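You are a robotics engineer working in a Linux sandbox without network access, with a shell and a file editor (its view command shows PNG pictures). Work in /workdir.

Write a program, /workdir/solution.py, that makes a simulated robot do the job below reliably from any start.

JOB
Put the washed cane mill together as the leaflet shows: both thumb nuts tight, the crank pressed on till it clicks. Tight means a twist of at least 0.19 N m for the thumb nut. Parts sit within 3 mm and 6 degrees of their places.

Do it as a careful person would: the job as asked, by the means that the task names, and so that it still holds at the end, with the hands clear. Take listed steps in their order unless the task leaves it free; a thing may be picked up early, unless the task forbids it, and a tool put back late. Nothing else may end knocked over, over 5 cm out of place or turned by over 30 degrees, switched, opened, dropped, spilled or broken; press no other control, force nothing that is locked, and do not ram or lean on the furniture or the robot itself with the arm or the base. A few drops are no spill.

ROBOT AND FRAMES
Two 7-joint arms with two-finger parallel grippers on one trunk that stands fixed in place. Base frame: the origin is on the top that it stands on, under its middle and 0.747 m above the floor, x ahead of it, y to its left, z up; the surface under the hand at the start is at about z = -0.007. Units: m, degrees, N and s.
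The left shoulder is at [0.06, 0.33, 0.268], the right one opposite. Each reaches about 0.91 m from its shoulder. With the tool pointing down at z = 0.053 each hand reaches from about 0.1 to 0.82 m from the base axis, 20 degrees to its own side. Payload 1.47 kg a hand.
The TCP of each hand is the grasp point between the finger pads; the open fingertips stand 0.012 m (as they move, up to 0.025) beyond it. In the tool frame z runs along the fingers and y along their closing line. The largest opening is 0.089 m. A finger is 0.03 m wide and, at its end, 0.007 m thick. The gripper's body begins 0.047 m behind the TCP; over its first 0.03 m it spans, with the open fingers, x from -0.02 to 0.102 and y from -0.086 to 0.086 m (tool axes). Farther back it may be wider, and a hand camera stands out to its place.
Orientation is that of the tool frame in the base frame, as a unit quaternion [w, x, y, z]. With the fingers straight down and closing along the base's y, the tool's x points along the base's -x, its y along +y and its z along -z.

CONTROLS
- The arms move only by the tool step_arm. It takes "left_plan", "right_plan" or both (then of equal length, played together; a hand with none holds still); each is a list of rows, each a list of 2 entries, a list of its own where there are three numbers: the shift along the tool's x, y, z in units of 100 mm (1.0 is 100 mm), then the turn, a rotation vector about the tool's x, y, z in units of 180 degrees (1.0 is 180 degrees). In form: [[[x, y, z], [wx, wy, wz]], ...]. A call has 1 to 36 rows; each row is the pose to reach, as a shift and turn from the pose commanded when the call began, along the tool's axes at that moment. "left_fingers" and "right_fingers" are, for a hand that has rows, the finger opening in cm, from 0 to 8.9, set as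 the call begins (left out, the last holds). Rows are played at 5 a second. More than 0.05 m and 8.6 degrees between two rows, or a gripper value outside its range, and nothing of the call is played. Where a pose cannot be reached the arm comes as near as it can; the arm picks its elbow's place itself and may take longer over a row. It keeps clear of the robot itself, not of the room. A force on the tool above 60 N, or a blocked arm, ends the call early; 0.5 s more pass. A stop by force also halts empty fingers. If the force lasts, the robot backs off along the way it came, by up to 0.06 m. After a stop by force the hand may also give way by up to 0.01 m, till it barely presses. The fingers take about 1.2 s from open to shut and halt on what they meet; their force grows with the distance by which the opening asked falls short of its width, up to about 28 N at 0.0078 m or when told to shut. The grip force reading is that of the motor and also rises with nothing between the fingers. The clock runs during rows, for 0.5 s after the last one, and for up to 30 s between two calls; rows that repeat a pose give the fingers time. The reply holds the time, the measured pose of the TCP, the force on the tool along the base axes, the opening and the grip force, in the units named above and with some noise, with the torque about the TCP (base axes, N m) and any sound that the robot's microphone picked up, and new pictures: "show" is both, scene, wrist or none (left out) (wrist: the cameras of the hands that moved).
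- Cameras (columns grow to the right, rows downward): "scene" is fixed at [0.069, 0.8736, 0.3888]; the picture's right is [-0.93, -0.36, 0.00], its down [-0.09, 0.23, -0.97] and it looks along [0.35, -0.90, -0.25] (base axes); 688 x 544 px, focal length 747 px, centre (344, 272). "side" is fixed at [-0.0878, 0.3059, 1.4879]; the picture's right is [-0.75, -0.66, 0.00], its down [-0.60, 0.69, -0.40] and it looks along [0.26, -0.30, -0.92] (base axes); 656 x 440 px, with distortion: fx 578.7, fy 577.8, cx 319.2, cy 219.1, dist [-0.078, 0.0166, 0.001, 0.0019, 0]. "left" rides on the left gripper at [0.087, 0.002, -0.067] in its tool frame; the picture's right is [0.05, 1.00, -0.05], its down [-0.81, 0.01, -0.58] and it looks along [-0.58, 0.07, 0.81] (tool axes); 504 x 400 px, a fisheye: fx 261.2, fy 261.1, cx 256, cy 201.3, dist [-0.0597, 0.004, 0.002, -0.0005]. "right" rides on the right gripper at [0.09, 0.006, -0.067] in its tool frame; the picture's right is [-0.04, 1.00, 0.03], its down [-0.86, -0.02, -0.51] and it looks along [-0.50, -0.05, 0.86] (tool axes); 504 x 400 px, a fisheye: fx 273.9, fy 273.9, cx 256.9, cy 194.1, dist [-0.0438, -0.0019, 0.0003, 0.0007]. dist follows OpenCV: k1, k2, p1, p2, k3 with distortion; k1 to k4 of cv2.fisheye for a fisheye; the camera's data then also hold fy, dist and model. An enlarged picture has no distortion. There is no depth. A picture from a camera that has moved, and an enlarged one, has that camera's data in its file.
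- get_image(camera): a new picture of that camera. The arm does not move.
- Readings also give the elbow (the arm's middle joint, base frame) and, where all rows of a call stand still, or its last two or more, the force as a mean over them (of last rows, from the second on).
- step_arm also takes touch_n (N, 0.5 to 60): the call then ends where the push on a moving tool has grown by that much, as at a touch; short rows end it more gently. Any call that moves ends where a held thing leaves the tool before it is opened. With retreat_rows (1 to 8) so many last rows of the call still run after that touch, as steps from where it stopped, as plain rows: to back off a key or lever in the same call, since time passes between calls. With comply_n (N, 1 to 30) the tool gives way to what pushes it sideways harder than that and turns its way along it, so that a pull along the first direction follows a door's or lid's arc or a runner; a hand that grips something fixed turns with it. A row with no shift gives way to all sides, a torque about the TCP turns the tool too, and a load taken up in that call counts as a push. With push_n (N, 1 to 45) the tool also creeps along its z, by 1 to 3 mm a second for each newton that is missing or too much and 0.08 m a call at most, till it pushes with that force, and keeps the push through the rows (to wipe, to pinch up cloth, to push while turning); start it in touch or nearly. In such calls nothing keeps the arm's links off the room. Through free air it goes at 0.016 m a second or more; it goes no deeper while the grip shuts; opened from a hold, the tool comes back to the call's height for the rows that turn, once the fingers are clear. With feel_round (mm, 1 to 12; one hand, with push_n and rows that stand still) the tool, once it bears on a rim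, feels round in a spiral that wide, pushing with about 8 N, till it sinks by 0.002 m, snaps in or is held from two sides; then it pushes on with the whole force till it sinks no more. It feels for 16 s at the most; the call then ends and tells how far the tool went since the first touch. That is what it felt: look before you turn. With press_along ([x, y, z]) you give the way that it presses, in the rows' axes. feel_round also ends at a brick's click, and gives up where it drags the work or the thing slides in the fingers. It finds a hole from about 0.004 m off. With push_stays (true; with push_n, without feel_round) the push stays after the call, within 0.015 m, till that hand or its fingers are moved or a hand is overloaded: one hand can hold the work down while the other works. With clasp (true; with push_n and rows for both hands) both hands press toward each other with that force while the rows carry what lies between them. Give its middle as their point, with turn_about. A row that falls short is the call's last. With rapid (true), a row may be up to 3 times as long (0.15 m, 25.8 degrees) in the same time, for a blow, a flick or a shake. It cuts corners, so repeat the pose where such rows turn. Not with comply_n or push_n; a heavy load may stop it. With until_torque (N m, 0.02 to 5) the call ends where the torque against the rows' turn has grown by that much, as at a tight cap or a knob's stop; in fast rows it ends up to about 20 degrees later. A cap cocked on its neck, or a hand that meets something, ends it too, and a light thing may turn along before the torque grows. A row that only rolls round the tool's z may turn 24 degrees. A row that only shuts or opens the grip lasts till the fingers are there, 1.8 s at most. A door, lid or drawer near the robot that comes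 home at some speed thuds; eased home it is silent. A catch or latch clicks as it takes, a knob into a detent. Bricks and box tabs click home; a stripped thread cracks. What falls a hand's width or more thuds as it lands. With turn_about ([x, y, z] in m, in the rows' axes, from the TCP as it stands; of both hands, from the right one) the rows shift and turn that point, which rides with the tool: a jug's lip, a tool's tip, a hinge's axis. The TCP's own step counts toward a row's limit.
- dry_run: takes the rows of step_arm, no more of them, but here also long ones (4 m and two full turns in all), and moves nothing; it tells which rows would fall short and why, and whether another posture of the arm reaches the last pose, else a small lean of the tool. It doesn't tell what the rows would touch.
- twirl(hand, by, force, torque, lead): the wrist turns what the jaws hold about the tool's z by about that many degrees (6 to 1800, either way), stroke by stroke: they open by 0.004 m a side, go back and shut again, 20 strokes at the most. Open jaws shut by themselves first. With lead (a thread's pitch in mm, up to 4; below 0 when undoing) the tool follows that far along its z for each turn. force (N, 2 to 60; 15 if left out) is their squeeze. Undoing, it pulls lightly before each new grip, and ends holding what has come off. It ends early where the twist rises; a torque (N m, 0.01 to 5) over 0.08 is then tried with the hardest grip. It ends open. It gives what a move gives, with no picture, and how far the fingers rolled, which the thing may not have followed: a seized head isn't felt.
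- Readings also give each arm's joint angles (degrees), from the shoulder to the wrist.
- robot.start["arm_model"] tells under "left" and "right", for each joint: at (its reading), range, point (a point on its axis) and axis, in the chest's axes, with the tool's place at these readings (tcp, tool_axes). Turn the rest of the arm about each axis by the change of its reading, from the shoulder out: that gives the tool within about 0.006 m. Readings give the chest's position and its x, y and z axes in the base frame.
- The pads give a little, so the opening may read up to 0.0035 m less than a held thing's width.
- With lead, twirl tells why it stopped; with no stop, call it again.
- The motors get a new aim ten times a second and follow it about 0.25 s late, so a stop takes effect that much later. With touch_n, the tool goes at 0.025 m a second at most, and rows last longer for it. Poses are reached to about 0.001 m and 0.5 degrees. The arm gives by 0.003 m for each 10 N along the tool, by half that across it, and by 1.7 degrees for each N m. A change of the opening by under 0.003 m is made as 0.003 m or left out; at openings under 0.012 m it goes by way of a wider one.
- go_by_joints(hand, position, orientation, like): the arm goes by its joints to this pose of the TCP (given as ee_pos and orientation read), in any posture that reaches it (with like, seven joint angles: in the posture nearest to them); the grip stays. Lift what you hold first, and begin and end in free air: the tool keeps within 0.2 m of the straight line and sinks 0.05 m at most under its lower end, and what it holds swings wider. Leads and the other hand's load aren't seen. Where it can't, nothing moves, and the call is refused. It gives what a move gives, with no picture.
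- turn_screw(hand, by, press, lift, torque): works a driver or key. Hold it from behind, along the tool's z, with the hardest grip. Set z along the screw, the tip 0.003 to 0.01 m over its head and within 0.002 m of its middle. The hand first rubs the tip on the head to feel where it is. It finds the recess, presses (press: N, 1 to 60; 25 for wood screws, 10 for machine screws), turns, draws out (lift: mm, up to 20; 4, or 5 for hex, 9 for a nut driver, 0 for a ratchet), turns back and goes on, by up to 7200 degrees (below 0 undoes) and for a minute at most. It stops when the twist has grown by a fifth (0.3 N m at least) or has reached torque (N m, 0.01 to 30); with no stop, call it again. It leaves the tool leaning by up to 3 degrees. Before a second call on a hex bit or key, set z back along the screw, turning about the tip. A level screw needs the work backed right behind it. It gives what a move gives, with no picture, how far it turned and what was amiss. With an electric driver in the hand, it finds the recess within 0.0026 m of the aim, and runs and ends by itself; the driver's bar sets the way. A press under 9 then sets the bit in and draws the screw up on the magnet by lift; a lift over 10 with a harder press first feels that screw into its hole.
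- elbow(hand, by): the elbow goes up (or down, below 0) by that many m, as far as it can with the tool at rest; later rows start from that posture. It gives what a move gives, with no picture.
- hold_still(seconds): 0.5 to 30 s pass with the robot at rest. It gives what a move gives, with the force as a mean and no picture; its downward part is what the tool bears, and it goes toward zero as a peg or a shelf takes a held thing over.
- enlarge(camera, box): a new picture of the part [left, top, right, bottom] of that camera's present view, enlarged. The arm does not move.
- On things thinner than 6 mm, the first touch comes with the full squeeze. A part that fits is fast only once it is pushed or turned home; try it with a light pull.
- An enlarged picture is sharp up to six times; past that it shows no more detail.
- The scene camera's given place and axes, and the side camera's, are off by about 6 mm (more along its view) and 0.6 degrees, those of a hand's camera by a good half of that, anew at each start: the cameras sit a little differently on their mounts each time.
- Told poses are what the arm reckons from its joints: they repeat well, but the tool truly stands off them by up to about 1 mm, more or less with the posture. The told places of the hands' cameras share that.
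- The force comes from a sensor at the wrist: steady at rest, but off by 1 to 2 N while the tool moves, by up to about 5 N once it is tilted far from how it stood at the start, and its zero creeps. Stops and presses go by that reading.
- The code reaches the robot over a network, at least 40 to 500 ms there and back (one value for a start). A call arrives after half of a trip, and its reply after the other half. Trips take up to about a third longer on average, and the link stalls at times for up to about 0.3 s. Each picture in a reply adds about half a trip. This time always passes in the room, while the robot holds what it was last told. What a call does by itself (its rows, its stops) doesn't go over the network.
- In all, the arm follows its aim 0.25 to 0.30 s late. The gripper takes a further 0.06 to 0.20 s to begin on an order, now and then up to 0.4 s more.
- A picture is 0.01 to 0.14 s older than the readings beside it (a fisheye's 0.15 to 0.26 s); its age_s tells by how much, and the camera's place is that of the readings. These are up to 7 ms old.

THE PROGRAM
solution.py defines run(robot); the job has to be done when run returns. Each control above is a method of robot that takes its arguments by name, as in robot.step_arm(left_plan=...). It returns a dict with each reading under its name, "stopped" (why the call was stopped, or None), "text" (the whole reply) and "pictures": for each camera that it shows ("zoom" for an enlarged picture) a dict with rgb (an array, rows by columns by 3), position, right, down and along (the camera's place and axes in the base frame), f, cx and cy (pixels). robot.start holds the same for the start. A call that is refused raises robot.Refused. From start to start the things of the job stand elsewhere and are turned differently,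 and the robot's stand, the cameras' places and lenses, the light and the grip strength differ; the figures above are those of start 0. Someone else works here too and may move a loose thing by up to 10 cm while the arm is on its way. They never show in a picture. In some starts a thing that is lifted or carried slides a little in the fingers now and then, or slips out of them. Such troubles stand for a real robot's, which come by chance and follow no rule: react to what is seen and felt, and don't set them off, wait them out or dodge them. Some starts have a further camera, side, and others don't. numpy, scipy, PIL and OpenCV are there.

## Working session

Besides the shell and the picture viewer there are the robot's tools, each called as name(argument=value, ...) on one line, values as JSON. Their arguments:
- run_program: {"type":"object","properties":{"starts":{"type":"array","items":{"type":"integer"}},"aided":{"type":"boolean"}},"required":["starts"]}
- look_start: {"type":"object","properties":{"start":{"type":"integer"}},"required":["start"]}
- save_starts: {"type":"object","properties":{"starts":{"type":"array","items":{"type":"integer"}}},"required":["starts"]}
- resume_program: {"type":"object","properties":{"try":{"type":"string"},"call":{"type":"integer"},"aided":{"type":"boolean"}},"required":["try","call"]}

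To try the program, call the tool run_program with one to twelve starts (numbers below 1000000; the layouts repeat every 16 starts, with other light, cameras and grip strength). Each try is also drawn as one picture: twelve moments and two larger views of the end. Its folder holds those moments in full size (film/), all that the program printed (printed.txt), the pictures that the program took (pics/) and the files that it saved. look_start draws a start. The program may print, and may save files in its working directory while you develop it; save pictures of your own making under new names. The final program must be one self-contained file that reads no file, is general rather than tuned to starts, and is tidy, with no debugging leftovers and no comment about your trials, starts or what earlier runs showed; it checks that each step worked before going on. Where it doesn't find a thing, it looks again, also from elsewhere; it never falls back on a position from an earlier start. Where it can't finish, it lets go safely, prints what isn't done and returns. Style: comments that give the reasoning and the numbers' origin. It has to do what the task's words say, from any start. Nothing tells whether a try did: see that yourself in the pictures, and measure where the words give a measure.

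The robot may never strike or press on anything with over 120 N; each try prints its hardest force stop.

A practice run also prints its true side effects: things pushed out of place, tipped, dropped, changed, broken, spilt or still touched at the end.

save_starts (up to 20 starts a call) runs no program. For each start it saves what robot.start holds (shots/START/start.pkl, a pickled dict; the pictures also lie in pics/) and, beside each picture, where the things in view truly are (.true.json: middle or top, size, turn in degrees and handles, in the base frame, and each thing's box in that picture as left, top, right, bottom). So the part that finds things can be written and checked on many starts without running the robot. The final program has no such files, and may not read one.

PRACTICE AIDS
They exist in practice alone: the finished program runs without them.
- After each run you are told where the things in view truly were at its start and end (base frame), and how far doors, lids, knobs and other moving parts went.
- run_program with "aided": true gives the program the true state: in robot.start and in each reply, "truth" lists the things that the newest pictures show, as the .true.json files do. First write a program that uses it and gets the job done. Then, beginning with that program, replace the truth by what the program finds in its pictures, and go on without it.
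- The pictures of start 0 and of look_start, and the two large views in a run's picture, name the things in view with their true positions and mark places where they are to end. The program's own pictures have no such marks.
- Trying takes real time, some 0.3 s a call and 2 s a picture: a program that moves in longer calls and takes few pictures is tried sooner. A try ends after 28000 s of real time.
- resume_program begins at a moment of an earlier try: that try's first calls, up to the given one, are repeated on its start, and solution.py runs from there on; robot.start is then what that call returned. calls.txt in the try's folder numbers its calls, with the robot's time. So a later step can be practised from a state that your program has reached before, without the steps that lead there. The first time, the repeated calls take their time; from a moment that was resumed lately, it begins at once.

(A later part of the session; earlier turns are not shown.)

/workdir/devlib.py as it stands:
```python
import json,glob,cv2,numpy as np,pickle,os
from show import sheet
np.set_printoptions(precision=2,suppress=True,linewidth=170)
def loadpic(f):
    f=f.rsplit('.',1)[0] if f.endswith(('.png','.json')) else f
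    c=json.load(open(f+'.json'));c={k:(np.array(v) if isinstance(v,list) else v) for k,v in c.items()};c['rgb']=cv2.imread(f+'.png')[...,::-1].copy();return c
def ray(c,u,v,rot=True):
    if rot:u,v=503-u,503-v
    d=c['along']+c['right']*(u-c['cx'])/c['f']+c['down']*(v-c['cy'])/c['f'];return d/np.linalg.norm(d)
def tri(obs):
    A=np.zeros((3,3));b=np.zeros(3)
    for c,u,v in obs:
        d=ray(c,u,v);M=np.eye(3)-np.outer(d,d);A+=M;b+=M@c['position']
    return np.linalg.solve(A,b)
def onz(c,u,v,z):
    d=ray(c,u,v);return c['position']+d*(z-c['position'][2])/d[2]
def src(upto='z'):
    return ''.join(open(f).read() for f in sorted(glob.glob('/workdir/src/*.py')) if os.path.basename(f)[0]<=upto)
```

```bash
cd /workdir && cat src/g_scene.py
```

```text
# ----------------------------------------------------------------------------
# What is known to stand on the table
# ----------------------------------------------------------------------------

DOUBT = 0.87        # a find counts for less if seen from one side only, or if it came to nothing before
FAINT, LIKELY, SURE = 0.4, 0.52, 0.72       # likenesses: real parts reach 0.6 to 0.95, chance matches seldom 0.5


class Scene:
    def __init__(self):
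        self.mill, self.parts, self.furniture = None, [], [WALL]
        self.lost = []      # where parts were last seen that have not been looked for since
        self.doubts = []    # finds that came to nothing

    @property
    def level(self):
        return self.mill.T[2, 3] if self.mill else 0.0

    @property
    def ceiling(self):
        """The height that clears the studs (0.16 m) and whatever has been fitted so far, by the 0.05 m that a swing may sink."""
        return max([self.level + 0.165] + [part.world(part.shape.corners)[:, 2].max() for part in self.parts if part.fitted]) + 0.05

    def fixtures(self):
        fixed = [Body(shape, np.eye(4)) for shape in STANDS]
        if mill := self.mill:
            fixed += [Body(shape, mill.T @ shift(np.multiply(middle, MM)), mill.size) for middle, shape in BOARDS]
            fixed += [mill, *(Body(shape, mill.T) for shape in self.furniture)]
        return fixed

    def find_leaflet(self, views):
        """The leaflet's stand may be in a hand's way. Its foot is the long line at which the table turns white."""
        x, y = np.meshgrid(np.arange(-60, TABLE_X[1] - 4, 2), np.arange(150, 290, 2))
        ground = apply(self.mill.T, np.stack([x, y, 0 * x], -1).reshape(-1, 3) * MM)
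        whiteness = np.ma.masked_all((len(views), len(ground)))
        for row, view in zip(whiteness, views):
            seen = view.visible(ground, [self.mill])
            u, v = view.project(ground[seen]).round().astype(int).T
            row[seen] = view.rgb[v, u].min(1)
        whiteness = np.ma.median(whiteness, axis=0).reshape(x.shape)
        rim = (whiteness[3:] > whiteness[:-3] + 45).filled(False)
        xs, ys = x[0, rim.any(0)], y[rim.argmax(0) + 2, 0][rim.any(0)]
        on_line = max((np.abs(ys - at - slope * (xs - 330)) < 4 for at in y[:, 0] for slope in np.arange(-0.2, 0.2, 0.01)), key=np.sum)
        log('leaflet', on_line.sum())  #D
        if on_line.sum() > 60:
            # Chance finds further along the line stand alone; the sheet's own lie close together.
            on_line &= np.sum(np.abs(xs - xs[on_line, None]) < 60, axis=0) > 18
            foot, ends = np.polyfit(xs[on_line], ys[on_line], 1), xs[on_line][[0, -1]] + (-8, 8)
            log(ends, np.polyval(foot, ends))  #D
            corners = [(end - foot[0] * back, np.polyval(foot, end) + back, up) for end in ends for back, up in LEAFLET_SECTION]
            self.stand = corners  #D
            self.furniture = [WALL, Shape([Convex(corners)], step=10)]

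    def bodies(self, *without):
        return [body for body in self.fixtures() + self.parts if body not in without]

    def room(self, middles, radii, bodies, enough=0.01, table=True):
        """The narrowest gap between each set of balls and the table or the bodies, counted up to `enough`."""
        points, reach = middles.reshape(-1, 3), np.broadcast_to(radii, middles.shape[:-1]).ravel()
        gaps = np.minimum(points[:, 2] - (self.level if table else -np.inf) - reach, enough)
        low, high = (points.T - reach - enough), (points.T + reach + enough)
        for body in bodies:
            corners = body.world(body.shape.corners)
            near = np.flatnonzero(low[2] < corners[:, 2].max())
            for i in (1, 0):
                near = near[(low[i, near] < corners[:, i].max()) & (high[i, near] > corners[:, i].min())]
            if len(near):
                gaps[near] = np.minimum(gaps[near], body.distance(points[near]) - reach[near])
        return gaps.reshape(middles.shape[:-1]).min(-1)

    def lay_down(self, part, eye):
        """One picture hardly tells how far off a small part is: slide it along the line of sight till it rests."""
        ray = (eye - part.middle) / (eye - part.middle)[2]
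        hull = part.world(part.shape.skin)
        lifts = self.level - hull[:, 2].min() + np.arange(0, 0.055, 0.0015)
        sunk = -self.room(hull + lifts[:, None, None] * ray, 0.0, self.fixtures(), enough=0)
        # Brushing a wall is no reason to lift it onto the wall.
        best = np.argmin(sunk + lifts / 4)
        part.T = shift(lifts[best] * ray) @ part.T
        return sunk[best] < 0.005

    def short_of(self, kind):
        return kind.count - sum(part.kind is kind for part in self.parts)

    def loose(self):
        return [part for part in self.parts if not part.fitted]

    def forget(self, part):
        self.parts = [other for other in self.parts if other is not part]
        self.lost.append(np.r_[part.middle[:2], self.level])
        self.doubts.append(part)

    def times_doubted(self, part):
        return sum(other.kind is part.kind and norm(other.middle - part.middle) < 0.008 for other in self.doubts)

    def inland(self, points):
        """How far the points lie inside the table's edges."""
        xy = self.mill.local(points)[..., :2]
        low, high = np.transpose([TABLE_X, TABLE_Y])
        return np.minimum(xy - low, high - xy).min(-1) * MM

    def showing(self, part, views, share=0.5):
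        """Of the pictures that show so much of the part, the best one from each standpoint."""
        core, others = part.world(part.shape.core[:50]), self.bodies(part)
        ranked = sorted(((view.visible(core, others).mean(), i) for i, view in enumerate(views) if view.shows(part.middle)))
        return list({tuple(views[i].eye.round(2)): views[i] for seen, i in ranked if seen > share}.values())[-3:]

    def likeness(self, part, views, reach=0.004, give=(0.005, 0.005, 0.002), lean=None, axes=np.eye(3), instead_of=None):
        """Fits the part to the pictures, and tells how well its edges and its colour are borne out."""
        others, tints = self.bodies(part, instead_of), []
        # Seen from above, a small round part hardly shows a lean; but on its small foot it can't have one.
        lean = lean or ((0.5, 0.5, 10) if part.radius < 0.02 and abs(part.T[2, 2]) > 0.999 else (6, 6, 10))
        fit(part, views, others, reach, give, lean, axes)
        if part.kind.turns == TEETH:
            # Teeth that start far out of step don't pull into step by themselves.
            trials = [Body(part.shape, part.T @ turn(Z, third * 120 / TEETH), part.size) for third in (-1, 1)]
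            for trial in trials:
                fit(trial, views, others, 0.002, give, lean, axes)
            vars(part).update(vars(max(part, *trials, key=lambda body: body.evidence)))
        core = part.world(part.shape.core[:50])
        for view in views:
            u, v = view.project(core[view.visible(core, others)]).round().astype(int).T
            if len(u):
                tints.append(colour_mask(view.rgb[None, v, u], view.gains, part.kind.colours).mean())
        # A glossy face may mirror its ground's colour, so a great many matching edges count even without the part's own.
        least = 0.7 * (part.support > 0.8 and part.seen > 100)
        part.likeness = part.support * np.clip(np.mean(tints or [0]) / 0.6, least, 1)
        return part.likeness

    def still_there(self, part, views):
        """False if the pictures show the part's place without it. If it has shifted a little, that is noted."""
        if not (views := self.showing(part, views, 0.7)):
            return True
        seen = Part(part.kind, part.T, part.size)
        self.likeness(seen, views, give=(0.005, 0.005, 0.001), lean=(2, 2, 10), instead_of=part)
        if seen.likeness < LIKELY or norm(seen.middle - part.middle) > 0.002: log('review', part.kind.name, seen.likeness, 'was', part.likeness, (seen.middle - part.middle) / MM)  #D
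        if seen.likeness > LIKELY:
            part.T = seen.T
            part.square_up()
        # In the hand's shadow a dark part shows only faintly.
        return seen.likeness > FAINT / 2

    def true_twin(self, part, views):
        """The part as it was just fitted, or its twin if that explains clearly more edges."""
        if twin := part.twin():
            self.likeness(twin, views, reach=0.002, instead_of=part)
            if twin.evidence > part.evidence + 0.02 * part.seen:
                return twin
        return part

    def examine(self, score, rivals, eye, views, fallen):
        """The rival pose that explains most edges. What matches well in one picture only may stand or lean on something."""
        rivals = [part for part in rivals[:4] if self.lay_down(part, eye)]
        raised = [Part(part.kind, shift(lift * unit(eye - part.middle)) @ part.T, part.size)
                  for part in rivals[:1] for lift in (0.006, 0.012, 0.019)]
        leaning = [Part(part.kind, turn(20 * way * axis, about=part.middle) @ part.T, part.size)
                   for part in (rivals[:1] + raised) * fallen for axis in (X, Y) for way in (-1, 1)]
        tried = []
        for parts, freedom in ((rivals, ()), (raised, ()), (leaning, (0.012, (0.015,) * 3, (15,) * 3))):
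            tried += [part for part in parts if self.likeness(part, self.showing(part, views), *freedom) > 0.6 * LIKELY]
            if score < 0.6 or any(part.likeness > SURE for part in tried):
                break
        if not tried:
            return None
        # A pose with more freedom always fits a little better, so it has to win clearly.
        best = max(tried, key=lambda part: part.evidence - 0.3 * part.seen * (part in leaning))
        views = self.showing(best, views)
        best = self.true_twin(best, views)
        if best.likeness < SURE or len(views) < 2:
            best.likeness *= DOUBT ** (self.times_doubted(best) + (len(views) < 2))
        return best

    def recognise(self, views, fallen=False):
        """Adds the missing parts that these pictures show. What fell may have knocked others aside, so those are checked first."""
        for part in self.loose():
            if not self.still_there(part, views):
                self.forget(part)
        wanted, found, tried = [kind for kind in KINDS if self.short_of(kind)], [], []
        places = [(score, rivals, view.eye) for view in views
                  for score, rivals in search(view, wanted, self.level + 0.003, self.mill.size, fallen) if score > 0.45]
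        for score, rivals, eye in sorted(places, key=lambda place: -place[0]):
            first, sure = rivals[0], [part for part in found if part.likeness > SURE]
            if (self.inland(first.middle) > -0.05 and sum(part.kind is first.kind for part in sure) < self.short_of(first.kind)
                    and sum(kind is first.kind and norm(middle - first.middle) < 0.015 for kind, middle in tried) < 2
                    and self.lay_down(first, eye) and not any(map(first.overlaps, self.parts + sure))):
                tried.append((first.kind, first.middle))
                found += filter(None, [self.examine(score, rivals, eye, views, fallen)])
        self.found = found  #D
        for part in sorted(found, key=lambda part: -part.likeness):
            if part.likeness > LIKELY and self.short_of(part.kind) and not any(map(part.overlaps, self.parts)):
                part.square_up()
                self.parts.append(part)
                log('found', part.kind.name, part.likeness, part.middle / MM, 'tilt', angle(part.T[:3, 2], Z))  #D
```

```bash
cd /workdir && md5sum solution.py final_v1.py && cat src/j_job.py
```

```text
f92b851a9793e11dacef59af0860b2ce  solution.py
f92b851a9793e11dacef59af0860b2ce  final_v1.py
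# ----------------------------------------------------------------------------
# The job
# ----------------------------------------------------------------------------

HOVER = 0.007       # the last look is taken this far above the first possible touch
GENTLY = 6          # newtons: with the overshoot, just under the 10 that make a part pivot between the pads
FIRMLY = 16         # for a part that its seat already guides; the pads hold about 20
CARRIES = 14        # a step is given up after so many
# A part finds its hole from 0.6 mm off. One camera errs mostly along its line of sight, so the tries (mm) spread that way.
TRIES = ((0, 0), (1, 0), (-1, 0), (2, 0), (-2, 0), (0.5, 0.9), (0.5, -0.9), (-0.5, 0.9), (-0.5, -0.9),
         (1.5, 0.9), (1.5, -0.9), (-1.5, 0.9), (-1.5, -0.9), (3, 0), (-3, 0))
PITCH = 1.25        # mm: the studs are M8
TIGHT = 0.32        # N m: the 0.19 asked for, and twice the 0.06 by which the wrist's reading scatters in a grip


class Job(Crew):
    def __init__(self, robot):
        super().__init__(robot)
        self.steps = leaflet()
        self.unclear = []       # parts that one picture showed as their twins

    def goal(self, step):
        mill = self.scene.mill
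        return pose(mill.T[:3, :3], mill.world(step.place))

    def choose(self, step):
        """The next carry toward this step: straight to its place, by way of the table, or to clear the way."""
        planners = [Planner(self, part) for part in self.scene.loose() if part.kind is step.kind]
        if not planners:
            raise Stuck(f"no {step.kind.name} is to be seen")
        goal = Stop(self.goal(step), planners[0].turns, final=True)
        carry = cheapest(planner.route([goal]) for planner in planners)
        if carry.cost > 2 * HOP + 2:
            for planner in planners:
                self.locate(planner.part)
            carry = cheapest(planner.route([goal], planner.resting_stops()) for planner in planners)
        rests = step.kind.rests + step.kind.falls
        if not carry.arm:
            # It may have to be turned over by stages, or be brought into the open just as it lies.
            carry = cheapest(planner.route([goal], planner.resting_stops([*rests, planner.part.attitude])) for planner in planners)
        for rest, planner in itertools.product(rests, planners):
            if not carry.arm and rest[2, 2] > planner.part.T[2, 2] + 0.4:
                # In turning a low part over, the pads meet the table before it does. So it is let go 6 mm above it.
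                carry = planner.route(planner.resting_stops([rest], above=0.006), planner.resting_stops([planner.part.attitude]))
        wanted = (carry.planner or planners[0]).part
        misses = sum(norm((T[:3, 3] - wanted.middle)[:2]) < 0.04 for arm in self.arms for T in arm.shunned)
        if carry.arm:
            # Where three grasps have failed, a low part is better slid to another spot.
            shove = cheapest(carry.planner.shoves() if misses >= 3 and not wanted.tippy else ())
            return shove if shove.arm else carry
        ends = np.vstack([Body(wanted.shape, T, wanted.size).world(wanted.shape.skin) for T in (wanted.T, goal.T)])
        for other in sorted(set(self.scene.loose()) - {wanted}, key=lambda other: other.distance(ends).min())[:4]:
            without, mover = Planner(self, wanted, other), Planner(self, other)
            if without.route([goal], without.resting_stops()).arm and (carry := mover.route(mover.resting_stops())).arm:
                return carry
        if (carry := cheapest(planners[0].shoves())).arm:
            return carry
        wanted.balks += 1
        # What stays out of reach after several close looks may well be a chance match, so the search begins anew.
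        raise Lost(wanted, "can't be got at") if wanted.balks > 2 else Trouble(f"the fingers can't get at the {step.kind.name}")

    def locate(self, part, view=None):
        """Fits a loose part to a close picture, or to three from all round; returns the move from its former pose."""
        before, middle = part.T, part.middle
        if not (views := self.scene.showing(part, [view] if view else self.views_round(part, (-120, 0, 120)), 0.4)):
            return np.eye(4)
        self.scene.likeness(part, views, give=(0.004, 0.004, 0.001))
        log('locate', part.kind.name, part.likeness, part.seen, (part.middle - middle) / MM, 'tilt', angle(part.T[:3, 2], Z), 'z', (part.bottom - self.scene.level) / MM)  #D
        twin = part if part.certain or part.bottom > self.scene.level + 0.025 else self.scene.true_twin(part, views)
        if not view:
            part.certain = twin.certain = True
        if twin is not part and twin.likeness > LIKELY:
            self.scene.parts[self.scene.parts.index(part)] = twin
            if view:
                self.unclear.append(twin)
            raise Trouble(f"the {part.kind.name} looks different from near by")
        if part.likeness < FAINT:
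            raise Lost(part, "isn't where it was seen")
        part.square_up()
        if part.kind.turns in (1, 2):
            return part.T @ invert(before)
        return shift(part.middle - middle) @ swing(before[:3, 2], part.T[:3, 2], middle)

    def take(self, carry):
        scene, part, arm, grasp, tool = self.scene, carry.planner.part, carry.arm, carry.grasp, carry.tool
        lift = carry.planner.lift(part.T)
        arm.settle(grasp.opening)
        self.travel(arm, shift(lift * Z) @ tool)
        arm.settle()
        self.review(arm, part.middle, part)
        arm.shunned.append(arm.aim)     # till the grasp has worked
        # The last look comes with the pads' corners 15 mm above the part's top: someone may have moved it till then.
        tips = apply(tool, fingertip(grasp.width) * Z)[2] - 0.016 * abs(tool[2, 0])
        for height in (lift, min(part.world(part.shape.skin)[:, 2].max() + 0.015 - tips, lift)):
            if height < lift:
                arm.move(shift(height * Z) @ tool)
            tool = self.locate(part, arm.close_up(part)) @ tool
            if norm(turn_vector(tool @ invert(carry.tool))) > part.leeway:
                part.leeway += 4
                raise Trouble(f"the {part.kind.name} lies otherwise than it seemed")
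        # The part has been seen better than when the grasp was chosen: the hand may have to stay a little higher.
        rises = np.arange(0, 0.0021, 0.0005)
        room = scene.room(apply(tool, grasp.hand[:, :3]) + rises[:, None, None] * Z, grasp.hand[:, 3], scene.bodies(part))
        if room.max() < -0.0003:
            raise Trouble(f"there is less room round the {part.kind.name} than it seemed")
        tool = shift(rises[np.argmax(room >= -0.0003)] * Z) @ tool
        arm.move(shift((height - 0.008) * Z) @ tool)
        if arm.feel_down(tool, GENTLY, step=0.004):
            log('touch at pick', (arm.T[:3, 3] - tool[:3, 3]) / MM)  #D
            if arm.T[2, 3] > tool[2, 3] + 0.002:
                raise Trouble(f"the fingers met something on the way to the {part.kind.name}")
            tool = shift(0.001 * Z) @ arm.aim
            arm.move(tool)
        arm.settle(0)
        log('closed', arm.width / MM, 'for', grasp.width / MM, arm.force)  #D
        if not -0.004 < arm.width - grasp.width < 0.003:
            arm.settle(grasp.opening + max(arm.width - grasp.width, 0))
            raise Lost(part, "isn't between the fingers")
        arm.shunned.pop()
        # The pads have centred the part and squared it up, so it sits as planned.
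        arm.held, arm.hold, arm.grasp = part, invert(tool) @ part.T, grasp
        arm.rise(lift)
        self.measure_hold(arm)

    def shove(self, carry):
        part, arm = carry.planner.part, carry.arm
        self.travel(arm, shift(carry.planner.lift(part.T) * Z) @ carry.tool)
        arm.settle(0)
        arm.shunned.append(arm.aim)
        arm.move(shift(np.ptp(part.world(part.shape.skin)[:, 2]) * Z) @ carry.tool)
        if not arm.feel_down(carry.tool, GENTLY, step=0.004):
            arm.play(line(arm.aim, carry.stop.T @ carry.grasp.T, 0.003), touch_n=GENTLY)
        self.scene.forget(part)
        self.withdraw(arm)

    def measure_hold(self, arm):
        """Sees how the part sits in the hand. It can slide along the pads and pivot round their closing line."""
        part, views = arm.held, [arm.close_up(arm.held)]
        part.T = arm.T @ arm.hold
        axes, pivot = arm.T[:3, :3], part.world(arm.grasp.grip.corners.mean(0))

        def tried(T, freedom=1):
            trial, give = Part(part.kind, T, part.size), (0.002 * freedom, 0.0004, 0.001 * freedom ** 2)
            self.scene.likeness(trial, views, 0.003 * freedom, give, (1, 3 * freedom, 2), axes, part)
            return trial

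        best = tried(part.T)
        if best.likeness < LIKELY and best.seen:
            reach = norm(part.world(part.shape.hull) - pivot).max()
            sweep = reach * np.array([(-1, 0, 0), (0.6, 0, 0.4), (0, 0, 1), (0, 0.5, 0), (0, -0.5, 0)])
            views = [arm.look(apply(pose(axes, pivot), sweep))]
            moves = [shift(axes @ (x, 0, z)) for x in (-0.005, 0, 0.005) for z in (-0.005, 0, 0.005, 0.01)]
            moves += [turn(axes[:, 1], degrees, pivot) for degrees in np.arange(-120, 121, np.degrees(0.008 / reach))]
            trials = [tried(move @ part.T, freedom) for move in moves for freedom in (1, 2)]
            best = tried(max(trials, key=lambda trial: (trial.likeness - FAINT / 2) * np.sqrt(trial.seen)).T)
        log('hold', best.likeness, best.seen, (best.middle - part.middle) @ axes / MM, turn_vector(best.T @ invert(part.T)) @ axes)  #D
        if best.likeness > FAINT:
            part.T, arm.hold = best.T, invert(arm.T) @ best.T

    def held_costs(self, arm, stops, slack):
        """The costs of these stops' poses for the held part, as it sits in the fingers now."""
        planner, grasp = Planner(self, arm.held), Grasp(arm.grasp.grip, invert(arm.hold), arm.grasp.width)
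        return np.concatenate([planner.costs(arm, stop, grasp, slack) for stop in stops])

    def best_pose(self, arm, stops, slack=0.0012):
        costs = self.held_costs(arm, stops, slack)
        if np.isinf(costs.min()):
            raise Refusal(f"the {arm.held.kind.name} can't be put there as it is held")
        return np.concatenate([stop.poses for stop in stops])[costs.argmin()]

    def bring(self, arm, stops, slack=0.0012):
        """Carries the held part to above the best of these stops, and returns the pose that it is to have there."""
        T = self.best_pose(arm, stops, slack)
        self.travel(arm, shift(Planner(self, arm.held).lift(T) * Z) @ T @ invert(arm.hold))
        arm.settle()
        self.measure_hold(arm)
        self.review(arm, T[:3, 3], arm.held)
        return self.best_pose(arm, [Stop(T, 1)], slack)

    def let_go(self, arm):
        part, arm.held = arm.held, None
        arm.settle(arm.grasp.opening)
        return part

    def set_down(self, arm, stops, slack=0.002):
        part, T = arm.held, self.bring(arm, stops, slack)
        early = arm.feel_down(shift(0.012 * Z) @ T @ invert(arm.hold), GENTLY, step=0.005)
        if not early:
            arm.settle()
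            self.measure_hold(arm)
            arm.move(shift(0.004 * Z) @ T @ invert(arm.hold))
            if not arm.feel_down(shift(-0.014 * Z) @ T @ invert(arm.hold), 3):
                raise Trouble(f"nothing bears the {part.kind.name}")
        elif part.bottom > self.scene.level + 2 * part.radius:
            arm.shunned.append(arm.aim)
            raise Trouble(f"something is in the {part.kind.name}'s way")
        log('down', (arm.held.T[:3, 3] - T[:3, 3]) / MM, arm.force)  #D
        self.let_go(arm)
        part.T = shift((self.scene.level - part.bottom) * Z) @ part.T
        self.withdraw(arm)
        if early:
            raise Lost(part, "hung lower in the fingers than it seemed")

    def withdraw(self, arm):
        """Goes up to the ceiling. Where the robot's own body bars that, the hand edges toward the middle of its reach."""
        for _ in range(5):
            height = self.scene.ceiling - min(arm.T[2, 3] - 0.03, arm.held.bottom if arm.held else np.inf)
            with contextlib.suppress(Barred):
                return arm.rise(height) if height > 0.003 else None
            inward = unit(np.r_[(0.38, arm.shoulder[1] / 2) - arm.T[:2, 3], 0])
            arm.play(line(arm.aim, shift(0.015 * inward) @ arm.aim, 0.005), touch_n=WARILY)
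        raise Trouble("the hand can't be lifted clear")

    def as_seen(self, arm, step, T):
        """The arm stands up to a millimetre off its readings, and its camera with it.
        So the place is found again in that camera, from the mill round it."""
        scene = self.scene
        plate = next(s for s in self.steps if s.kind is TOP_PLATE)
        on_plate = plate.part and step.kind in (BUSH, CRANK)
        host, nominal = (plate.part, self.goal(plate)) if on_plate else (scene.mill, scene.mill.T)
        seen, view = Part(host.kind, nominal, host.size), arm.look(ball(T[:3, 3], 0.065))
        support = fit(seen, [view], scene.bodies(host), 0.003, (0.001, 0.001, 0.0005), (0.15, 0.15, 0.3))
        log('host', support, seen.seen, ((seen.T @ invert(nominal) @ T)[:3, 3] - T[:3, 3]) / MM)  #D
        place = seen.T @ invert(nominal) @ T if support > 0.45 and seen.seen > 50 else T
        # By the slots, the edges along the mill's front are rounded and gleam: only those across it can be trusted.
        return T @ shift((invert(T) @ place)[0, 3] * X) if step.kind in (FEED_PLATE, CHUTE) else place

    def fit_part(self, arm, step, stop):
        scene, part, aside = self.scene, arm.held, np.zeros(3)
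        if step.kind is SHORT_ROLLER:
            # Its teeth must meet the gaps of the middle roller's, and its body passes those by only a millimetre.
            middle = next(s.part for s in self.steps if s.kind is LONG_ROLLER)
            stop = Stop(stop.T @ turn(Z, 180 / TEETH - bearing(middle.T[:3, 0] @ scene.mill.T[:3, :3])), TEETH, final=True)
            aside = 0.004 * np.sign(step.place[0]) * scene.mill.T[:3, 0]
        T = self.bring(arm, [stop])
        above = shift((step.rims[0] * part.size * MM + HOVER) * Z)
        arm.move(shift(aside + (part.T[2, 3] - T[2, 3]) * Z) @ T @ invert(arm.hold))
        arm.move(shift(aside) @ above @ T @ invert(arm.hold))
        arm.sounds = ""
        try:
            place = self.insert(arm, step, T)
            if step.kind is NUT:
                self.screw_on(arm, place)
        except Lost:
            # It has left the fingers right over its place, so that is where to look first.
            arm.settle(arm.grasp.opening)
            raise self.mishap(arm, part, T, "slipped from the fingers onto its place") from None
        if step.kind is CRANK:
            self.press_on(arm, place)
        elif step.kind is not NUT:
            self.let_go(arm)
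< truncated lines 255-280 >
...rm, T):
        """Up to four turns of 15 degrees, the way that the hand has more room for, round the held part's axis."""
        heading = bearing((arm.held.T @ invert(T))[:3, 0])
        free = np.isfinite(self.held_costs(arm, [Stop(turn(Z, heading, T[:3, 3]) @ T, 24)], 0.002))
        count, way = max((np.cumprod(free[way::way][:4]).sum(), way) for way in (1, -1))
        return (turn(Z, 15 * way, arm.held.T[:3, 3]) for _ in range(count))

    def work_in(self, arm, step, place):
        """Gets the held part as far down into its place as it will go without being lifted."""
        part, unloaded = arm.held, arm.force
        aim, home = place[2, 3] + step.aim * MM, place[2, 3] + step.proud * MM
        self.lower(arm, aim, home, unloaded)
        # Twisting takes up the friction, so that a round part slides down its chamfer.
        # Besides, a bush isn't quite round: it binds in its hole over 35 degrees of a quarter turn.
        for twist in () if step.kind.turns else self.twists(arm, self.goal(step)):
            if part.T[2, 3] > home:
                log('twist')  #D
                arm.press(4, unloaded, twist @ arm.aim)
                self.lower(arm, aim, home, unloaded)
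        # Once its seat guides it, a part may be pushed harder. In a snug seat it creeps down by a millimetre a push.
        before = place[2, 3] + step.rims[0] * part.size * MM - 0.005
        while (place[2, 3] - 0.001 if step.snug else home) < part.T[2, 3] < before - 0.0005:
            before = part.T[2, 3]
            arm.press(FIRMLY, unloaded)
            log('firm', (before - place[2, 3]) / MM, (part.T[2, 3] - place[2, 3]) / MM)  #D
            self.lower(arm, aim, home, unloaded)

    def insert(self, arm, step, T):
        """Lowers the held part into its place, which it returns. Where it meets a rim, it tries again close by."""
        part = arm.held
        rims = T[2, 3] + step.rims * part.size * MM
        clear = rims[0] + 0.003
        for x, y in TRIES:
            self.measure_hold(arm)
            place, across = self.as_seen(arm, step, self.best_pose(arm, [Stop(T, 1)], 0.002)), arm.T[:3, 1]
            arm.move(shift((x * np.cross(Z, across) + y * across) * MM + (clear - T[2, 3]) * Z) @ place @ invert(arm.hold))
            log('try', (x, y))  #D
            self.work_in(arm, step, place)
            # The hand may also have got down because the part gave way in the fingers.
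            self.measure_hold(arm)
            if part.T[2, 3] < place[2, 3] + (step.proud + 0.7) * MM and angle(part.T[:3, 2], Z) < 5:
                return place
            # A bush stays on its axle for the next try: wedged in the top plate, it could lift that off the studs.
            clear = min(rims[rims > part.T[2, 3] - 0.004], default=rims[0]) + 0.003
            arm.rise(clear - (arm.aim @ arm.hold)[2, 3])
        raise Trouble(f"the {step.kind.name} won't go in")

    def reach_for_nut(self, arm, nut, place):
        """Sets the open fingers round the nut, with the wrist's axis on the stud's and their tips at the foot of its rim.
        Let go, a nut sinks by up to 5 mm to where its thread begins, so its height is taken from a picture."""
        views, give = [arm.look(ball(place[:3, 3] + 0.012 * Z, 0.026))], (0.0004, 0.0004, 0.002)
        trials = [Part(NUT, shift(up * MM * Z) @ place, nut.size) for up in range(0, 13, 2)]
        trials = [trial for trial in trials if self.scene.likeness(trial, views, 0.002, give, instead_of=nut) > LIKELY]
        nut.T = shift((max(trials, key=lambda trial: trial.evidence, default=nut).T - place)[2, 3] * Z) @ place
        log('nut at', (nut.T - place)[2, 3] / MM, 'hand says', (arm.T @ arm.hold - place)[2, 3] / MM, [(round(t.likeness, 2), round((t.T - place)[2, 3] / MM, 1)) for t in trials])  #D
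        tool = shift(nut.T[:3, 3] + (0.005 + fingertip(arm.grasp.width)) * Z) @ pose((swing(arm.T[:3, 2], -Z) @ arm.T)[:3, :3])
        arm.hold = invert(tool) @ nut.T
        arm.move(tool)

    def screw_on(self, arm, place):
        """Turns the nut down till the wrist feels it tight, which takes five to seven turns.
        One that binds early or never bites is taken off again."""
        nut = self.let_go(arm)
        for calls in range(1, 7):
            self.reach_for_nut(arm, nut, place)
            stopped = arm.call("twirl", hand=arm.side, by=720, force=15, torque=TIGHT, lead=PITCH)["stopped"] or ""
            nut.T = arm.T @ arm.hold
            log('twirl', stopped, calls, (nut.T - place)[:3, 3] / MM, arm.sounds)  #D
            if arm.width < arm.grasp.width / 2:
                raise Lost(nut, "isn't between the fingers")
            if "torque asked for" in stopped:
                # The hand may fall behind the nut on the way down, so where it ends high, a picture decides.
                proud, nut.T = (nut.T - place)[2, 3], place
                if proud < 0.002 or self.sits(nut, place, [arm.close_up(nut)]):
                    return
                break
        for _ in range(calls + 1):
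            arm.call("twirl", hand=arm.side, by=-720, force=25, lead=-PITCH)
            log('undo', arm.width)  #D
            if arm.width < arm.grasp.width + GAP * MM:
                arm.held = nut
                raise Trouble("the thumb nut didn't run down its thread")
        raise Stuck("a thumb nut neither gets tight nor comes off")

    def press_on(self, arm, place):
        """The crank has been threaded on by its arm. For a straight push, the shut fingertips press on top of its hub."""
        crank = self.let_go(arm)
        arm.rise(0.04)
        arm.settle(0)
        on_top = pose((swing(arm.aim[:3, 2], -Z) @ arm.aim)[:3, :3], place[:3, 3] + (HUB * crank.size * MM + fingertip(0)) * Z)
        arm.move(shift(0.016 * Z) @ on_top)
        unloaded, clicked = (arm.force, arm.torque), False
        # The catch holds the hub 1 to 4 mm high; the bare axle's end lies 4 mm low.
        if arm.feel_down(shift(-0.012 * Z) @ on_top, 3) and -0.003 < (arm.T - on_top)[2, 3] < 0.012:
            touching = arm.aim
            # Catches take 42 N at the most, and friction some more; the robot's own limit is 60.
            for force in np.minimum(np.arange(6, 70, 3), 55):
                arm.bear_on(apply(on_top, fingertip(0) * Z), force, *unloaded)
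                log('press', force, (arm.T[:3, 3] - on_top[:3, 3]) / MM, turn_vector(arm.T @ invert(on_top)), arm.sounds, arm.force - unloaded[0], 'aim', (arm.aim[:3, 3] - on_top[:3, 3]) / MM, turn_vector(arm.aim @ invert(on_top)), 'tq', arm.torque - unloaded[1] + np.cross(arm.T[:3, 3] - on_top[:3, 3] + fingertip(0) * Z, arm.force - unloaded[0]))  #D
                if clicked := "snap" in arm.sounds or "click" in arm.sounds:
                    break
            arm.play(line(arm.aim, touching, 0.003))
        if not clicked:
            raise self.mishap(arm, crank, place, "didn't click")
        crank.fitted = True
        checks = self.clear_hands, functools.partial(self.set_crank, arm, crank, place, arm.grasp), self.seat_bush
        if not any(self.attempt(*checks) for _ in range(7)):
            raise Stuck("the crank has clicked, but it and the bush under it aren't seen to stand as the leaflet shows")

    def set_crank(self, arm, crank, place, grasp):
        """Looks at the fitted crank. If it doesn't point the right way, the open fingers sweep it round, and shut to centre it."""
        if self.sits(crank, place, self.views_round(crank)):
            return
        if crank.likeness > FAINT:
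            off = bearing(crank.T[:3, 0] @ place[:3, :3])
            arcs = [np.array([place @ turn(Z, degrees) @ grasp.T @ flip for degrees in np.linspace(off, 0, int(abs(off) / 3) + 2)])
                    for flip in spins(2)]
            arc = min(arcs, key=lambda arc: np.abs(arm.posture(arc)[0][:, 6]).max())
            self.travel(arm, shift(0.1 * Z) @ arc[0])
            arm.settle(grasp.width + 4 * GAP * MM)
            arm.move(arc[0])
            if not arm.play(arc[1:], touch_n=WARILY)["stopped"]:
                arm.settle(0)
                arm.settle(grasp.width + 4 * GAP * MM)
            self.withdraw(arm)
        raise Trouble("the crank didn't point to the right post")

    def seat_bush(self):
        """Under the push on the crank, the middle bush may roll round to where it binds, and be squeezed up out of its hole.
        Its neighbours tell how high it should be. The fingers reach past the hub for its flange, and twist it down again."""
        steps = [step for step in self.steps if step.kind is BUSH][3:]
        bush, place, heights, weights = steps[0].part, self.goal(steps[0]), [], []
        bush.T = place
        views = self.views_round(bush, (-25, 25), slope=1, radius=0.07)
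        for step in steps:
            trials = [Part(BUSH, shift(up * MM * Z) @ self.goal(step), bush.size) for up in range(1, 10, 2)]
            for trial in trials:
                fit(trial, views, self.scene.bodies(step.part), 0.003, (0.0007, 0.0007, 0.004), (1, 1, 1))
            best = max(trials, key=lambda trial: trial.evidence)
            heights.append(best.T[2, 3])
            weights.append(max(best.evidence, 1) ** 2)
        proud = heights[0] - np.average(heights[1:], weights=weights[1:])
        log('under the crank', proud / MM, (heights - place[2, 3]) / MM, np.sqrt(weights))  #D
        if proud < 0.0018:
            return
        carry = Planner(self, bush).route([Stop(place, 24, final=True)])
        if not (arm := carry.arm):
            raise Trouble("the fingers can't get at the bush under the crank")
        self.travel(arm, shift(0.11 * Z) @ carry.tool)
        arm.settle(carry.grasp.opening)
        arm.move(shift(proud * Z) @ carry.tool)
        unloaded = arm.force
        arm.held, arm.hold, arm.grasp = bush, invert(carry.grasp.T), carry.grasp
        try:
            arm.settle(0)
            for twist in itertools.islice(self.twists(arm, place), 3):
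                log('twist', arm.width / MM, (bush.T - place)[2, 3] / MM)  #D
                arm.press(4, unloaded, twist @ arm.aim)
            arm.press(FIRMLY, unloaded)
            log('firm', (bush.T - place)[2, 3] / MM)  #D
        finally:
            self.let_go(arm)
        raise Trouble("the bush under the crank stood proud")

    def views_round(self, part, sides=(-50, 50), slope=0.6, radius=0):
        front = -self.scene.mill.T[:3, 1]
        return [self.stand_over(part.middle, 0.38, Z + slope * turn(Z, side)[:3, :3] @ front).close_up(part, radius) for side in sides]

    def sits(self, part, place, views):
        """Whether the pictures show the part in its place, with a margin to the job's 3 mm and 6 degrees."""
        if self.scene.likeness(part, views, give=(0.001, 0.001, 0.003), lean=(2, 2, 5)) < LIKELY and len(views) > 1:
            # It may lean in its seat, or have swung round its axle, where no search of the table would find it.
            leans, headings = ([0], range(-180, 180, 4)) if part.kind is CRANK else (range(-14, 15, 7), [0])
            askew = [Part(part.kind, shift(up * Z) @ turn(degrees, about=place[:3, 3]) @ place, part.size)
                     for degrees in itertools.product(leans, leans, headings) for up in (0.002, 0.009)]
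            best = max(part, *askew, key=lambda trial: self.scene.likeness(trial, views, instead_of=part))
            part.T, part.likeness = best.T, best.likeness
        log('sits', part.kind.name, part.likeness, part.seen, (part.T[:3, 3] - place[:3, 3]) / MM, part.turned_from(place))  #D
        # A roller that leans by 2 degrees is 3 mm off at its teeth, and in its neighbour's way.
        straight = angle(part.T[:3, 2], Z) < 2 if part.kind.turns == TEETH else part.turned_from(place) < 5
        return part.likeness > FAINT and norm(part.T[:3, 3] - place[:3, 3]) < 0.0028 and straight

    def advance(self, step):
        """Makes one carry toward this step."""
        while self.unclear:
            self.locate(self.unclear.pop())
        self.seek()
        # At the second search, the finds that came to nothing before get another chance.
        for doubts in (self.scene.doubts, []):
            if not any(part.kind is step.kind for part in self.scene.loose()):
                self.scene.doubts = doubts
                self.survey(fallen=True)
        self.checkpoint()  #D
        carry = self.choose(step)
        log('== carry', step.name, '|', carry.planner.part.kind.name, carry.planner.part.middle / MM, carry.arm.side, 'cost', carry.cost, 'w', carry.grasp.grip.width, 'lean', angle(carry.tool[:3, 2], -Z), angle((carry.stop.T @ carry.grasp.T)[:3, 2], -Z), 'final' if carry.stop.final else carry.stop.T[:3, 3])  #D
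        if not carry.grasp.width:
            return self.shove(carry)
        self.take(carry)
        if carry.stop.final:
            self.fit_part(carry.arm, step, carry.stop)
        else:
            self.set_down(carry.arm, [carry.stop])

    def clear_hands(self):
        for arm in self.arms:
            self.withdraw(arm)
            if part := arm.held:
                try:
                    self.set_down(arm, Planner(self, part).resting_stops(), slack=0.004)
                except Refusal:
                    # It can't be laid flat as it is held, so it is lowered as it hangs.
                    self.set_down(arm, Planner(self, part).resting_stops([part.attitude], above=0.004), slack=0.004)

    def attempt(self, *actions):
        """Does these things in turn, and tells whether all went well."""
        try:
            for action in actions:
                action()
        except Trouble as trouble:
            print("Setback:", trouble)
            log('TROUBLE', trouble)  #D
            if isinstance(trouble, Lost):
                self.scene.forget(trouble.part)
            return False
        return True

    def park_both(self):
        """The arm that is further out goes first, since the other may have to swing past its place."""
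        for arm in sorted(self.arms, key=lambda arm: -arm.T[1, 3] * np.sign(arm.shoulder[1])):
            self.park(arm)

    def look_round(self):
        self.park_both()
        self.find_mill()
        self.calibrate()
        self.survey()

    def assemble(self):
        if not any(self.attempt(self.look_round) for _ in range(3)):
            return
        for step in self.steps:
            for _ in range(CARRIES):
                if not step.part:
                    self.attempt(self.clear_hands, functools.partial(self.advance, step))
            if not step.part:
                return

    def finish(self):
        if not any(self.attempt(self.clear_hands, self.park_both) for _ in range(3)):
            print("Not done: hands clear")
        for step in self.steps:
            if not step.part:
                print("Not done:", step.name)


def run(robot):
    job = Job(robot)
    try:
        job.assemble()
    except Stuck as reason:
        print("Stopped:", reason)
    finally:
        job.finish()
```

```bash
cd /workdir && cat src/d_vision.py && cat t_nut.py && cat ds.py
```

```text
# ----------------------------------------------------------------------------
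# Fitting a shape's edges to enlarged (and so undistorted) pictures
# ----------------------------------------------------------------------------

# Brightness and two colour differences: brass on pine differs in colour more than in brightness.
OPPONENT = np.array([[0.33, 0.34, 0.33], [0.7, -0.7, 0.0], [0.3, 0.3, -0.6]], np.float32)
FAINTEST_EDGE = 4.0     # grey levels; just above what the grain leaves after smoothing


class View:
    """An enlarged picture, the camera's pose, and the hand's own parts that stand in its way."""

    def __init__(self, picture, T, screens=(), gains=(1, 1, 1)):
        self.rgb, self.f, self.gains = picture["rgb"], picture["f"], np.float32(gains)
        self.centre = np.array([picture["cx"], picture["cy"]]) - 0.5
        self.T, self.screens = T, list(screens)

    @property
    def eye(self):
        return self.T[:3, 3]

    def project(self, points):
        q = (points - self.eye) @ self.T[:3, :3]
        return self.centre + self.f * q[..., :2] / np.maximum(q[..., 2:], 1e-3)

    def shows(self, points, border=4):
        uv = self.project(points)
        return np.all((uv > border) & (uv < np.array(self.rgb.shape[1::-1]) - 1 - border), axis=-1)

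    def pixels_per_metre(self, points):
        return self.f / ((points - self.eye) @ self.T[:3, 2])

    def on_level(self, uv, z):
        rays = np.column_stack([(uv - self.centre) / self.f, np.ones(len(uv))]) @ self.T[:3, :3].T
        return self.eye + rays * ((z - self.eye[2]) / np.minimum(rays[:, 2:], -0.2))

    def visible(self, points, others):
        seen = self.shows(points)
        if seen.any():
            # Only bodies near the line of sight can hide anything.
            middle = points[seen].mean(0)
            spread, line = norm(points[seen] - middle).max(), self.eye - middle
            for body in (*self.screens, *others):
                along = np.clip((body.middle - middle) @ line / (line @ line), 0, 1)
                if seen.any() and norm(body.middle - middle - along * line) < body.radius + spread:
                    seen[seen] = ~body.hides(points[seen], self.eye)
        return seen

    def edges_of(self, body, others):
        """Edge points of the body (in its own frame) that this picture ought to show."""
        points, tangents = body.shape.seen_edges(body.local(self.eye))
        world = body.world(points)
        across = norm(np.cross(tangents @ body.T[:3, :3].T, unit(world - self.eye))) > 0.3
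        seen = across & self.visible(world, others)
        return points[seen], tangents[seen]

    def find_edges(self, points, tangents, reach, slide):
        """Looks across each predicted edge for the real one, within reach (m).

        Gives the offsets in pixels, their contrast, their direction, and how an offset changes as its point moves."""
        uv, scale = self.project(points), self.pixels_per_metre(points)
        along = unit(self.project(points + 1e-4 * tangents) - uv)
        across = along[:, ::-1] * [1, -1]
        span = max(3.0, reach * np.median(scale))
        step, blur = span / 9, max(1.0, span / 12)
        side = 2 * blur
        grid = (slide + uv[:, None, None] + across[:, None, None] * (np.arange(-11, 12) * step)[:, None]
                + along[:, None, None] * np.array([-side, 0, side])[:, None, None])
        u0, v0 = np.maximum(grid.min((0, 1, 2)) - 3 * blur, 0).astype(int)
        u1, v1 = np.maximum(grid.max((0, 1, 2)) + 3 * blur, 0).astype(int) + 2
        crop = self.rgb[v0:v1, u0:u1]
        if not crop.size:
            return np.zeros(len(uv)), np.zeros(len(uv)), across, np.zeros((len(uv), 3))
        image = cv2.GaussianBlur(cv2.transform(crop.astype(np.float32), OPPONENT), (0, 0), blur)
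        strip = cv2.remap(image, (grid - [u0, v0]).reshape(len(uv), -1, 2).astype(np.float32), None,
                          cv2.INTER_LINEAR, borderMode=cv2.BORDER_REPLICATE).reshape(len(uv), 3, 23, 3)
        # A step of height h, blurred, has the slope h / (2.5 blur). Edges that run over 30 degrees off cancel out.
        rise = norm((strip[:, :, 2:] - strip[:, :, :-2]).mean(1)) / (2 * step)
        skew = norm(strip[:, 2, 1:-1] - strip[:, 0, 1:-1]) / (2 * side)
        left, mid, right = rise[:, :-2], rise[:, 1:-1], rise[:, 2:]
        contrast = np.sqrt(np.maximum(mid ** 2 - 3 * skew[:, 1:-1] ** 2, 0)) * 2.5 * blur
        contrast *= (mid >= left) & (mid > right) & (contrast > FAINTEST_EDGE)
        offset = (np.arange(-9, 10) + 0.5 * (right - left) / np.maximum(2 * mid - left - right, 1e-6)) * step
        best = np.argmax(contrast / (contrast + 15) * np.exp(-(np.arange(-9, 10) / 8) ** 2), axis=1)
        rows = np.arange(len(uv))
        slope = np.column_stack([across, -dot(across, uv - self.centre) / self.f]) * scale[:, None]
        return np.clip(offset[rows, best], -span, span), contrast[rows, best], across, slope @ self.T[:3, :3].T


def fit(body, views, others=(), reach=0.004, give=(0.01,) * 3, lean=(10.0,) * 3, axes=np.eye(3)):
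    """Moves the body so that its edges lie on those in the pictures; returns the share of them that do,
    in the direction where it is least: a plank's joint or a board's rim bears out one direction alone.

    give (m) and lean (degrees), along and round `axes`, say how far the first guess may be off."""
    guess, pivot, count = body.T, body.middle, 6 + 2 * len(views)
    # Pictures from different postures disagree by 0.15 % of their distance, so each may slide that far.
    slides = np.repeat([0.0015 * view.f if len(views) > 1 else 0.01 for view in views], 2)
    stiffness, slid = 1 / np.r_[give, np.radians(lean), slides] ** 2, np.zeros(len(slides))
    reaches = [reach * 0.55 ** i for i in range(9) if reach * 0.55 ** i > 0.0007] + [0.0005, 0.0005]
    edges, seen_at = [], None
    body.support = body.seen = body.evidence = 0
    for reach in reaches:
        if seen_at is None or norm(apply(body.T - seen_at, body.shape.corners * MM)).max() > 0.004:
            edges, seen_at = [view.edges_of(body, others) for view in views], body.T
        rows = []
        for i, (view, (points, tangents)) in enumerate(zip(views, edges)):
            if len(points) > 5:
                world, J = body.world(points), np.zeros((len(points), count))
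                offset, contrast, across, slope = view.find_edges(world, tangents @ body.T[:3, :3].T, reach,
                                                                  slid[2 * i:2 * i + 2])
                # An edge is good to half a pixel, and the drawing to 0.1 mm.
                scale = view.pixels_per_metre(world)
                noise = np.hypot(0.5, 0.0001 * scale)
                J[:, :3], J[:, 3:6], J[:, 6 + 2 * i:8 + 2 * i] = slope @ axes, np.cross(world - body.middle, slope) @ axes, across
                rows.append(np.column_stack([J / noise[:, None], offset / noise, contrast,
                                             np.maximum(reach * scale / noise, 4)]))
        if not rows:
            return 0.0
        rows = np.vstack(rows)
        J, (offset, contrast, limit) = rows[:, :count], rows[:, count:].T
        gone = np.r_[(body.middle - pivot) @ axes, np.radians(turn_vector(body.T @ invert(guess))) @ axes, slid]
        move = np.zeros(count)
        for tight in (1.2, 0.8, 0.6, 0.6):
            weight = contrast / (contrast + 10) * np.maximum(1 - ((offset - J @ move) / (tight * limit)) ** 2, 0) ** 2
            # Neighbouring points err together, and coarse rounds are less sure than fine ones.
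            weight *= 0.2 * (4 / limit) ** 2
            move = np.linalg.solve((J.T * weight) @ J + np.diag(stiffness), (J.T * weight) @ offset - stiffness * gone)
        body.T = shift(axes @ move[:3]) @ turn(axes @ np.degrees(move[3:6]), about=body.middle) @ body.T
        slid += move[6:]
    found, normals = (contrast > 0) & (np.abs(offset - J @ move) < 2.5), unit(J[:, :3])
    slack = 0.12 * len(found) * np.eye(3)
    shares = np.linalg.solve(normals.T @ normals + slack, normals[found].T @ normals[found] + found.mean() * slack)
    body.support, body.seen = np.linalg.eigvals(shares).real.min(), len(found)
    body.evidence = 2 * found.sum() - len(found)
    return body.support


from ds import *
d='runs/043_start210';P=np.array((0.384,0.044,0.006))
ims=[]
for f in sorted(glob.glob(d+'/pics/*_zoom.json'),key=lambda f:int(os.path.basename(f).split('_')[0])):
    j=json.load(open(f));T=camera_pose(j)
    if angle(P-T[:3,3],T[:3,2])<3:
        j['rgb']=cv2.imread(f[:-4]+'png')[...,::-1].copy();v=View(j,T)
        q=Part(NUT,shift(P-0.0077*Z),1.01);sc=Scene();l=sc.likeness(q,[v],0.006)
        im=cropv(v,q.middle,0.022,S=200);im=(255*(im/255.)**0.6).astype(np.uint8)
        cv2.putText(im,f'{os.path.basename(f)[:3]} {l:.2f} s{q.support:.2f} d{norm(P-v.eye):.2f}',(3,15),0,0.48,(255,255,0),1);ims.append(im)
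ims=ims[:10];ims+=[ims[0]*0]*(-len(ims)%5)
cv2.imwrite('v/a.png',np.vstack([np.hstack(ims[i:i+5]) for i in range(0,len(ims),5)])[...,::-1])
# dev: load a run's views. from ds import *  (execs all of src)
from devlib import *
import sys,time
exec(src())
def log(*a): pass
NAMES={'flanged bush':BUSH,'long-axle roller':LONG_ROLLER,'short-axle roller':SHORT_ROLLER,'feed plate':FEED_PLATE,'tasting cup':CUP,'juice strainer':STRAINER,'juice chute':CHUTE,'mill top plate':TOP_PLATE,'thumb nut':NUT}
def records(f):
    out=[]
    with open(f,'rb') as h:
        while True:
            try: out.append(pickle.load(h))
            except EOFError: return out
def mkview(d,r,C=None,gains=None):
    rgb=cv2.imread(sorted(glob.glob(d+'/pics/*_zoom.png'),key=lambda f:int(os.path.basename(f).split('_')[0]))[r['n']-1])[...,::-1].copy()
    v=View(dict(rgb=rgb,f=r['f'],cx=r['cx'],cy=r['cy']),r['C'] if C is None else C,ARMS[r['side']].screens(r['T'],r['w']),r['gains'] if gains is None else gains);v.n=r['n'];v.r=r;return v
def truth(n):
    T={}
    for f in glob.glob(f'shots/{n}/pics/*.true.json'):
        for t in json.load(open(f))['things']:
            if t['name'] in NAMES:T[t['name'],tuple(t['centre'])]=t
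    return list(T.values())
class Rob:
    def __init__(s,n): s.start=pickle.load(open(f'shots/{n}/start.pkl','rb'))
ARMS={s:Arm(Rob(0),s) for s in('left','right')}
SURVEYS={0:'runs/013_start0',**{n:f'runs/016_start{n}' for n in(1,2,3,4,5,7,8,9,27,12,13,14)}}
def survey(n):
    d=SURVEYS[n];c=pickle.load(open(d+'/cal.pkl','rb'));sc=Scene();sc.mill=Part(MILL,c['M'],c['size'])
    return sc,[mkview(d,r) for r in records(d+'/views.pkl') if r['n'] in c['survey']]
def overlay(v,bodies,others=(),col=(255,0,255),im=None):
    im=v.rgb.copy() if im is None else im
    for b in bodies:
        p,_=v.edges_of(b,[o for o in others if o is not b])
        for u in v.project(b.world(p)): im[int(round(u[1])),int(round(u[0]))]=col
    return im
def cropv(v,middle,r,bodies=(),others=(),S=300):
    u=v.project(np.array(middle));s=S/2/(r*v.pixels_per_metre(np.array(middle)))
    im=cv2.warpAffine(v.rgb,np.array([[s,0,S/2-s*u[0]],[0,s,S/2-s*u[1]]]),(S,S),flags=cv2.INTER_CUBIC)
    for b,c in zip(bodies,[(255,0,255),(0,255,255),(255,255,255)]*9):
        for w in (v.project(b.world(v.edges_of(b,[o for o in others if o is not b])[0]))-u)*s+S/2: cv2.circle(im,(int(w[0]+.5),int(w[1]+.5)),1 if S>=400 else 0,c,-1)
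    return im
def loadck(d,call=None,parts=True):
    cks=sorted(int(os.path.basename(f)[2:-4]) for f in glob.glob(d+'/ck*.pkl'))
    c=cks[0] if call is None else max(k for k in cks if k<=call)
    ck=pickle.load(open(f'{d}/ck{c}.pkl','rb'));sc=Scene();sc.mill=Part(MILL,ck['M'],ck['size']);K={k.name:k for k in KINDS}
    sc.stand = ck.get('stand') or [(x, 202 + y, z) for x in (119, 551) for y, z in LEAFLET_SECTION]; sc.furniture.append(Shape([Convex(sc.stand)], step=10))
    if parts:
        for k,T,fitted,like in ck['parts']:
            p=Part(K[k],T,ck['size']);p.fitted,p.likeness=fitted,like;sc.parts.append(p)
    sc.ck=ck;return sc
def views(d,a,b): return [mkview(d,r) for r in records(d+'/views.pkl') if a<=r['call']<=b]
def loadjob(d,call):
    n=int(d.split('start')[-1]);rob=Rob(0);rob.start.update(pickle.load(open(d+'/start.pkl','rb')))
    job=Job(rob);job.scene=sc=loadck(d,call);ck=sc.ck
    for s,i in zip(job.steps,ck['steps']): s.part=None if i is None else sc.parts[i]
    for a,x in zip(job.arms,ck['arms']): vars(a).update(x)
    return job,next((s for s in job.steps if not s.part),None)
```

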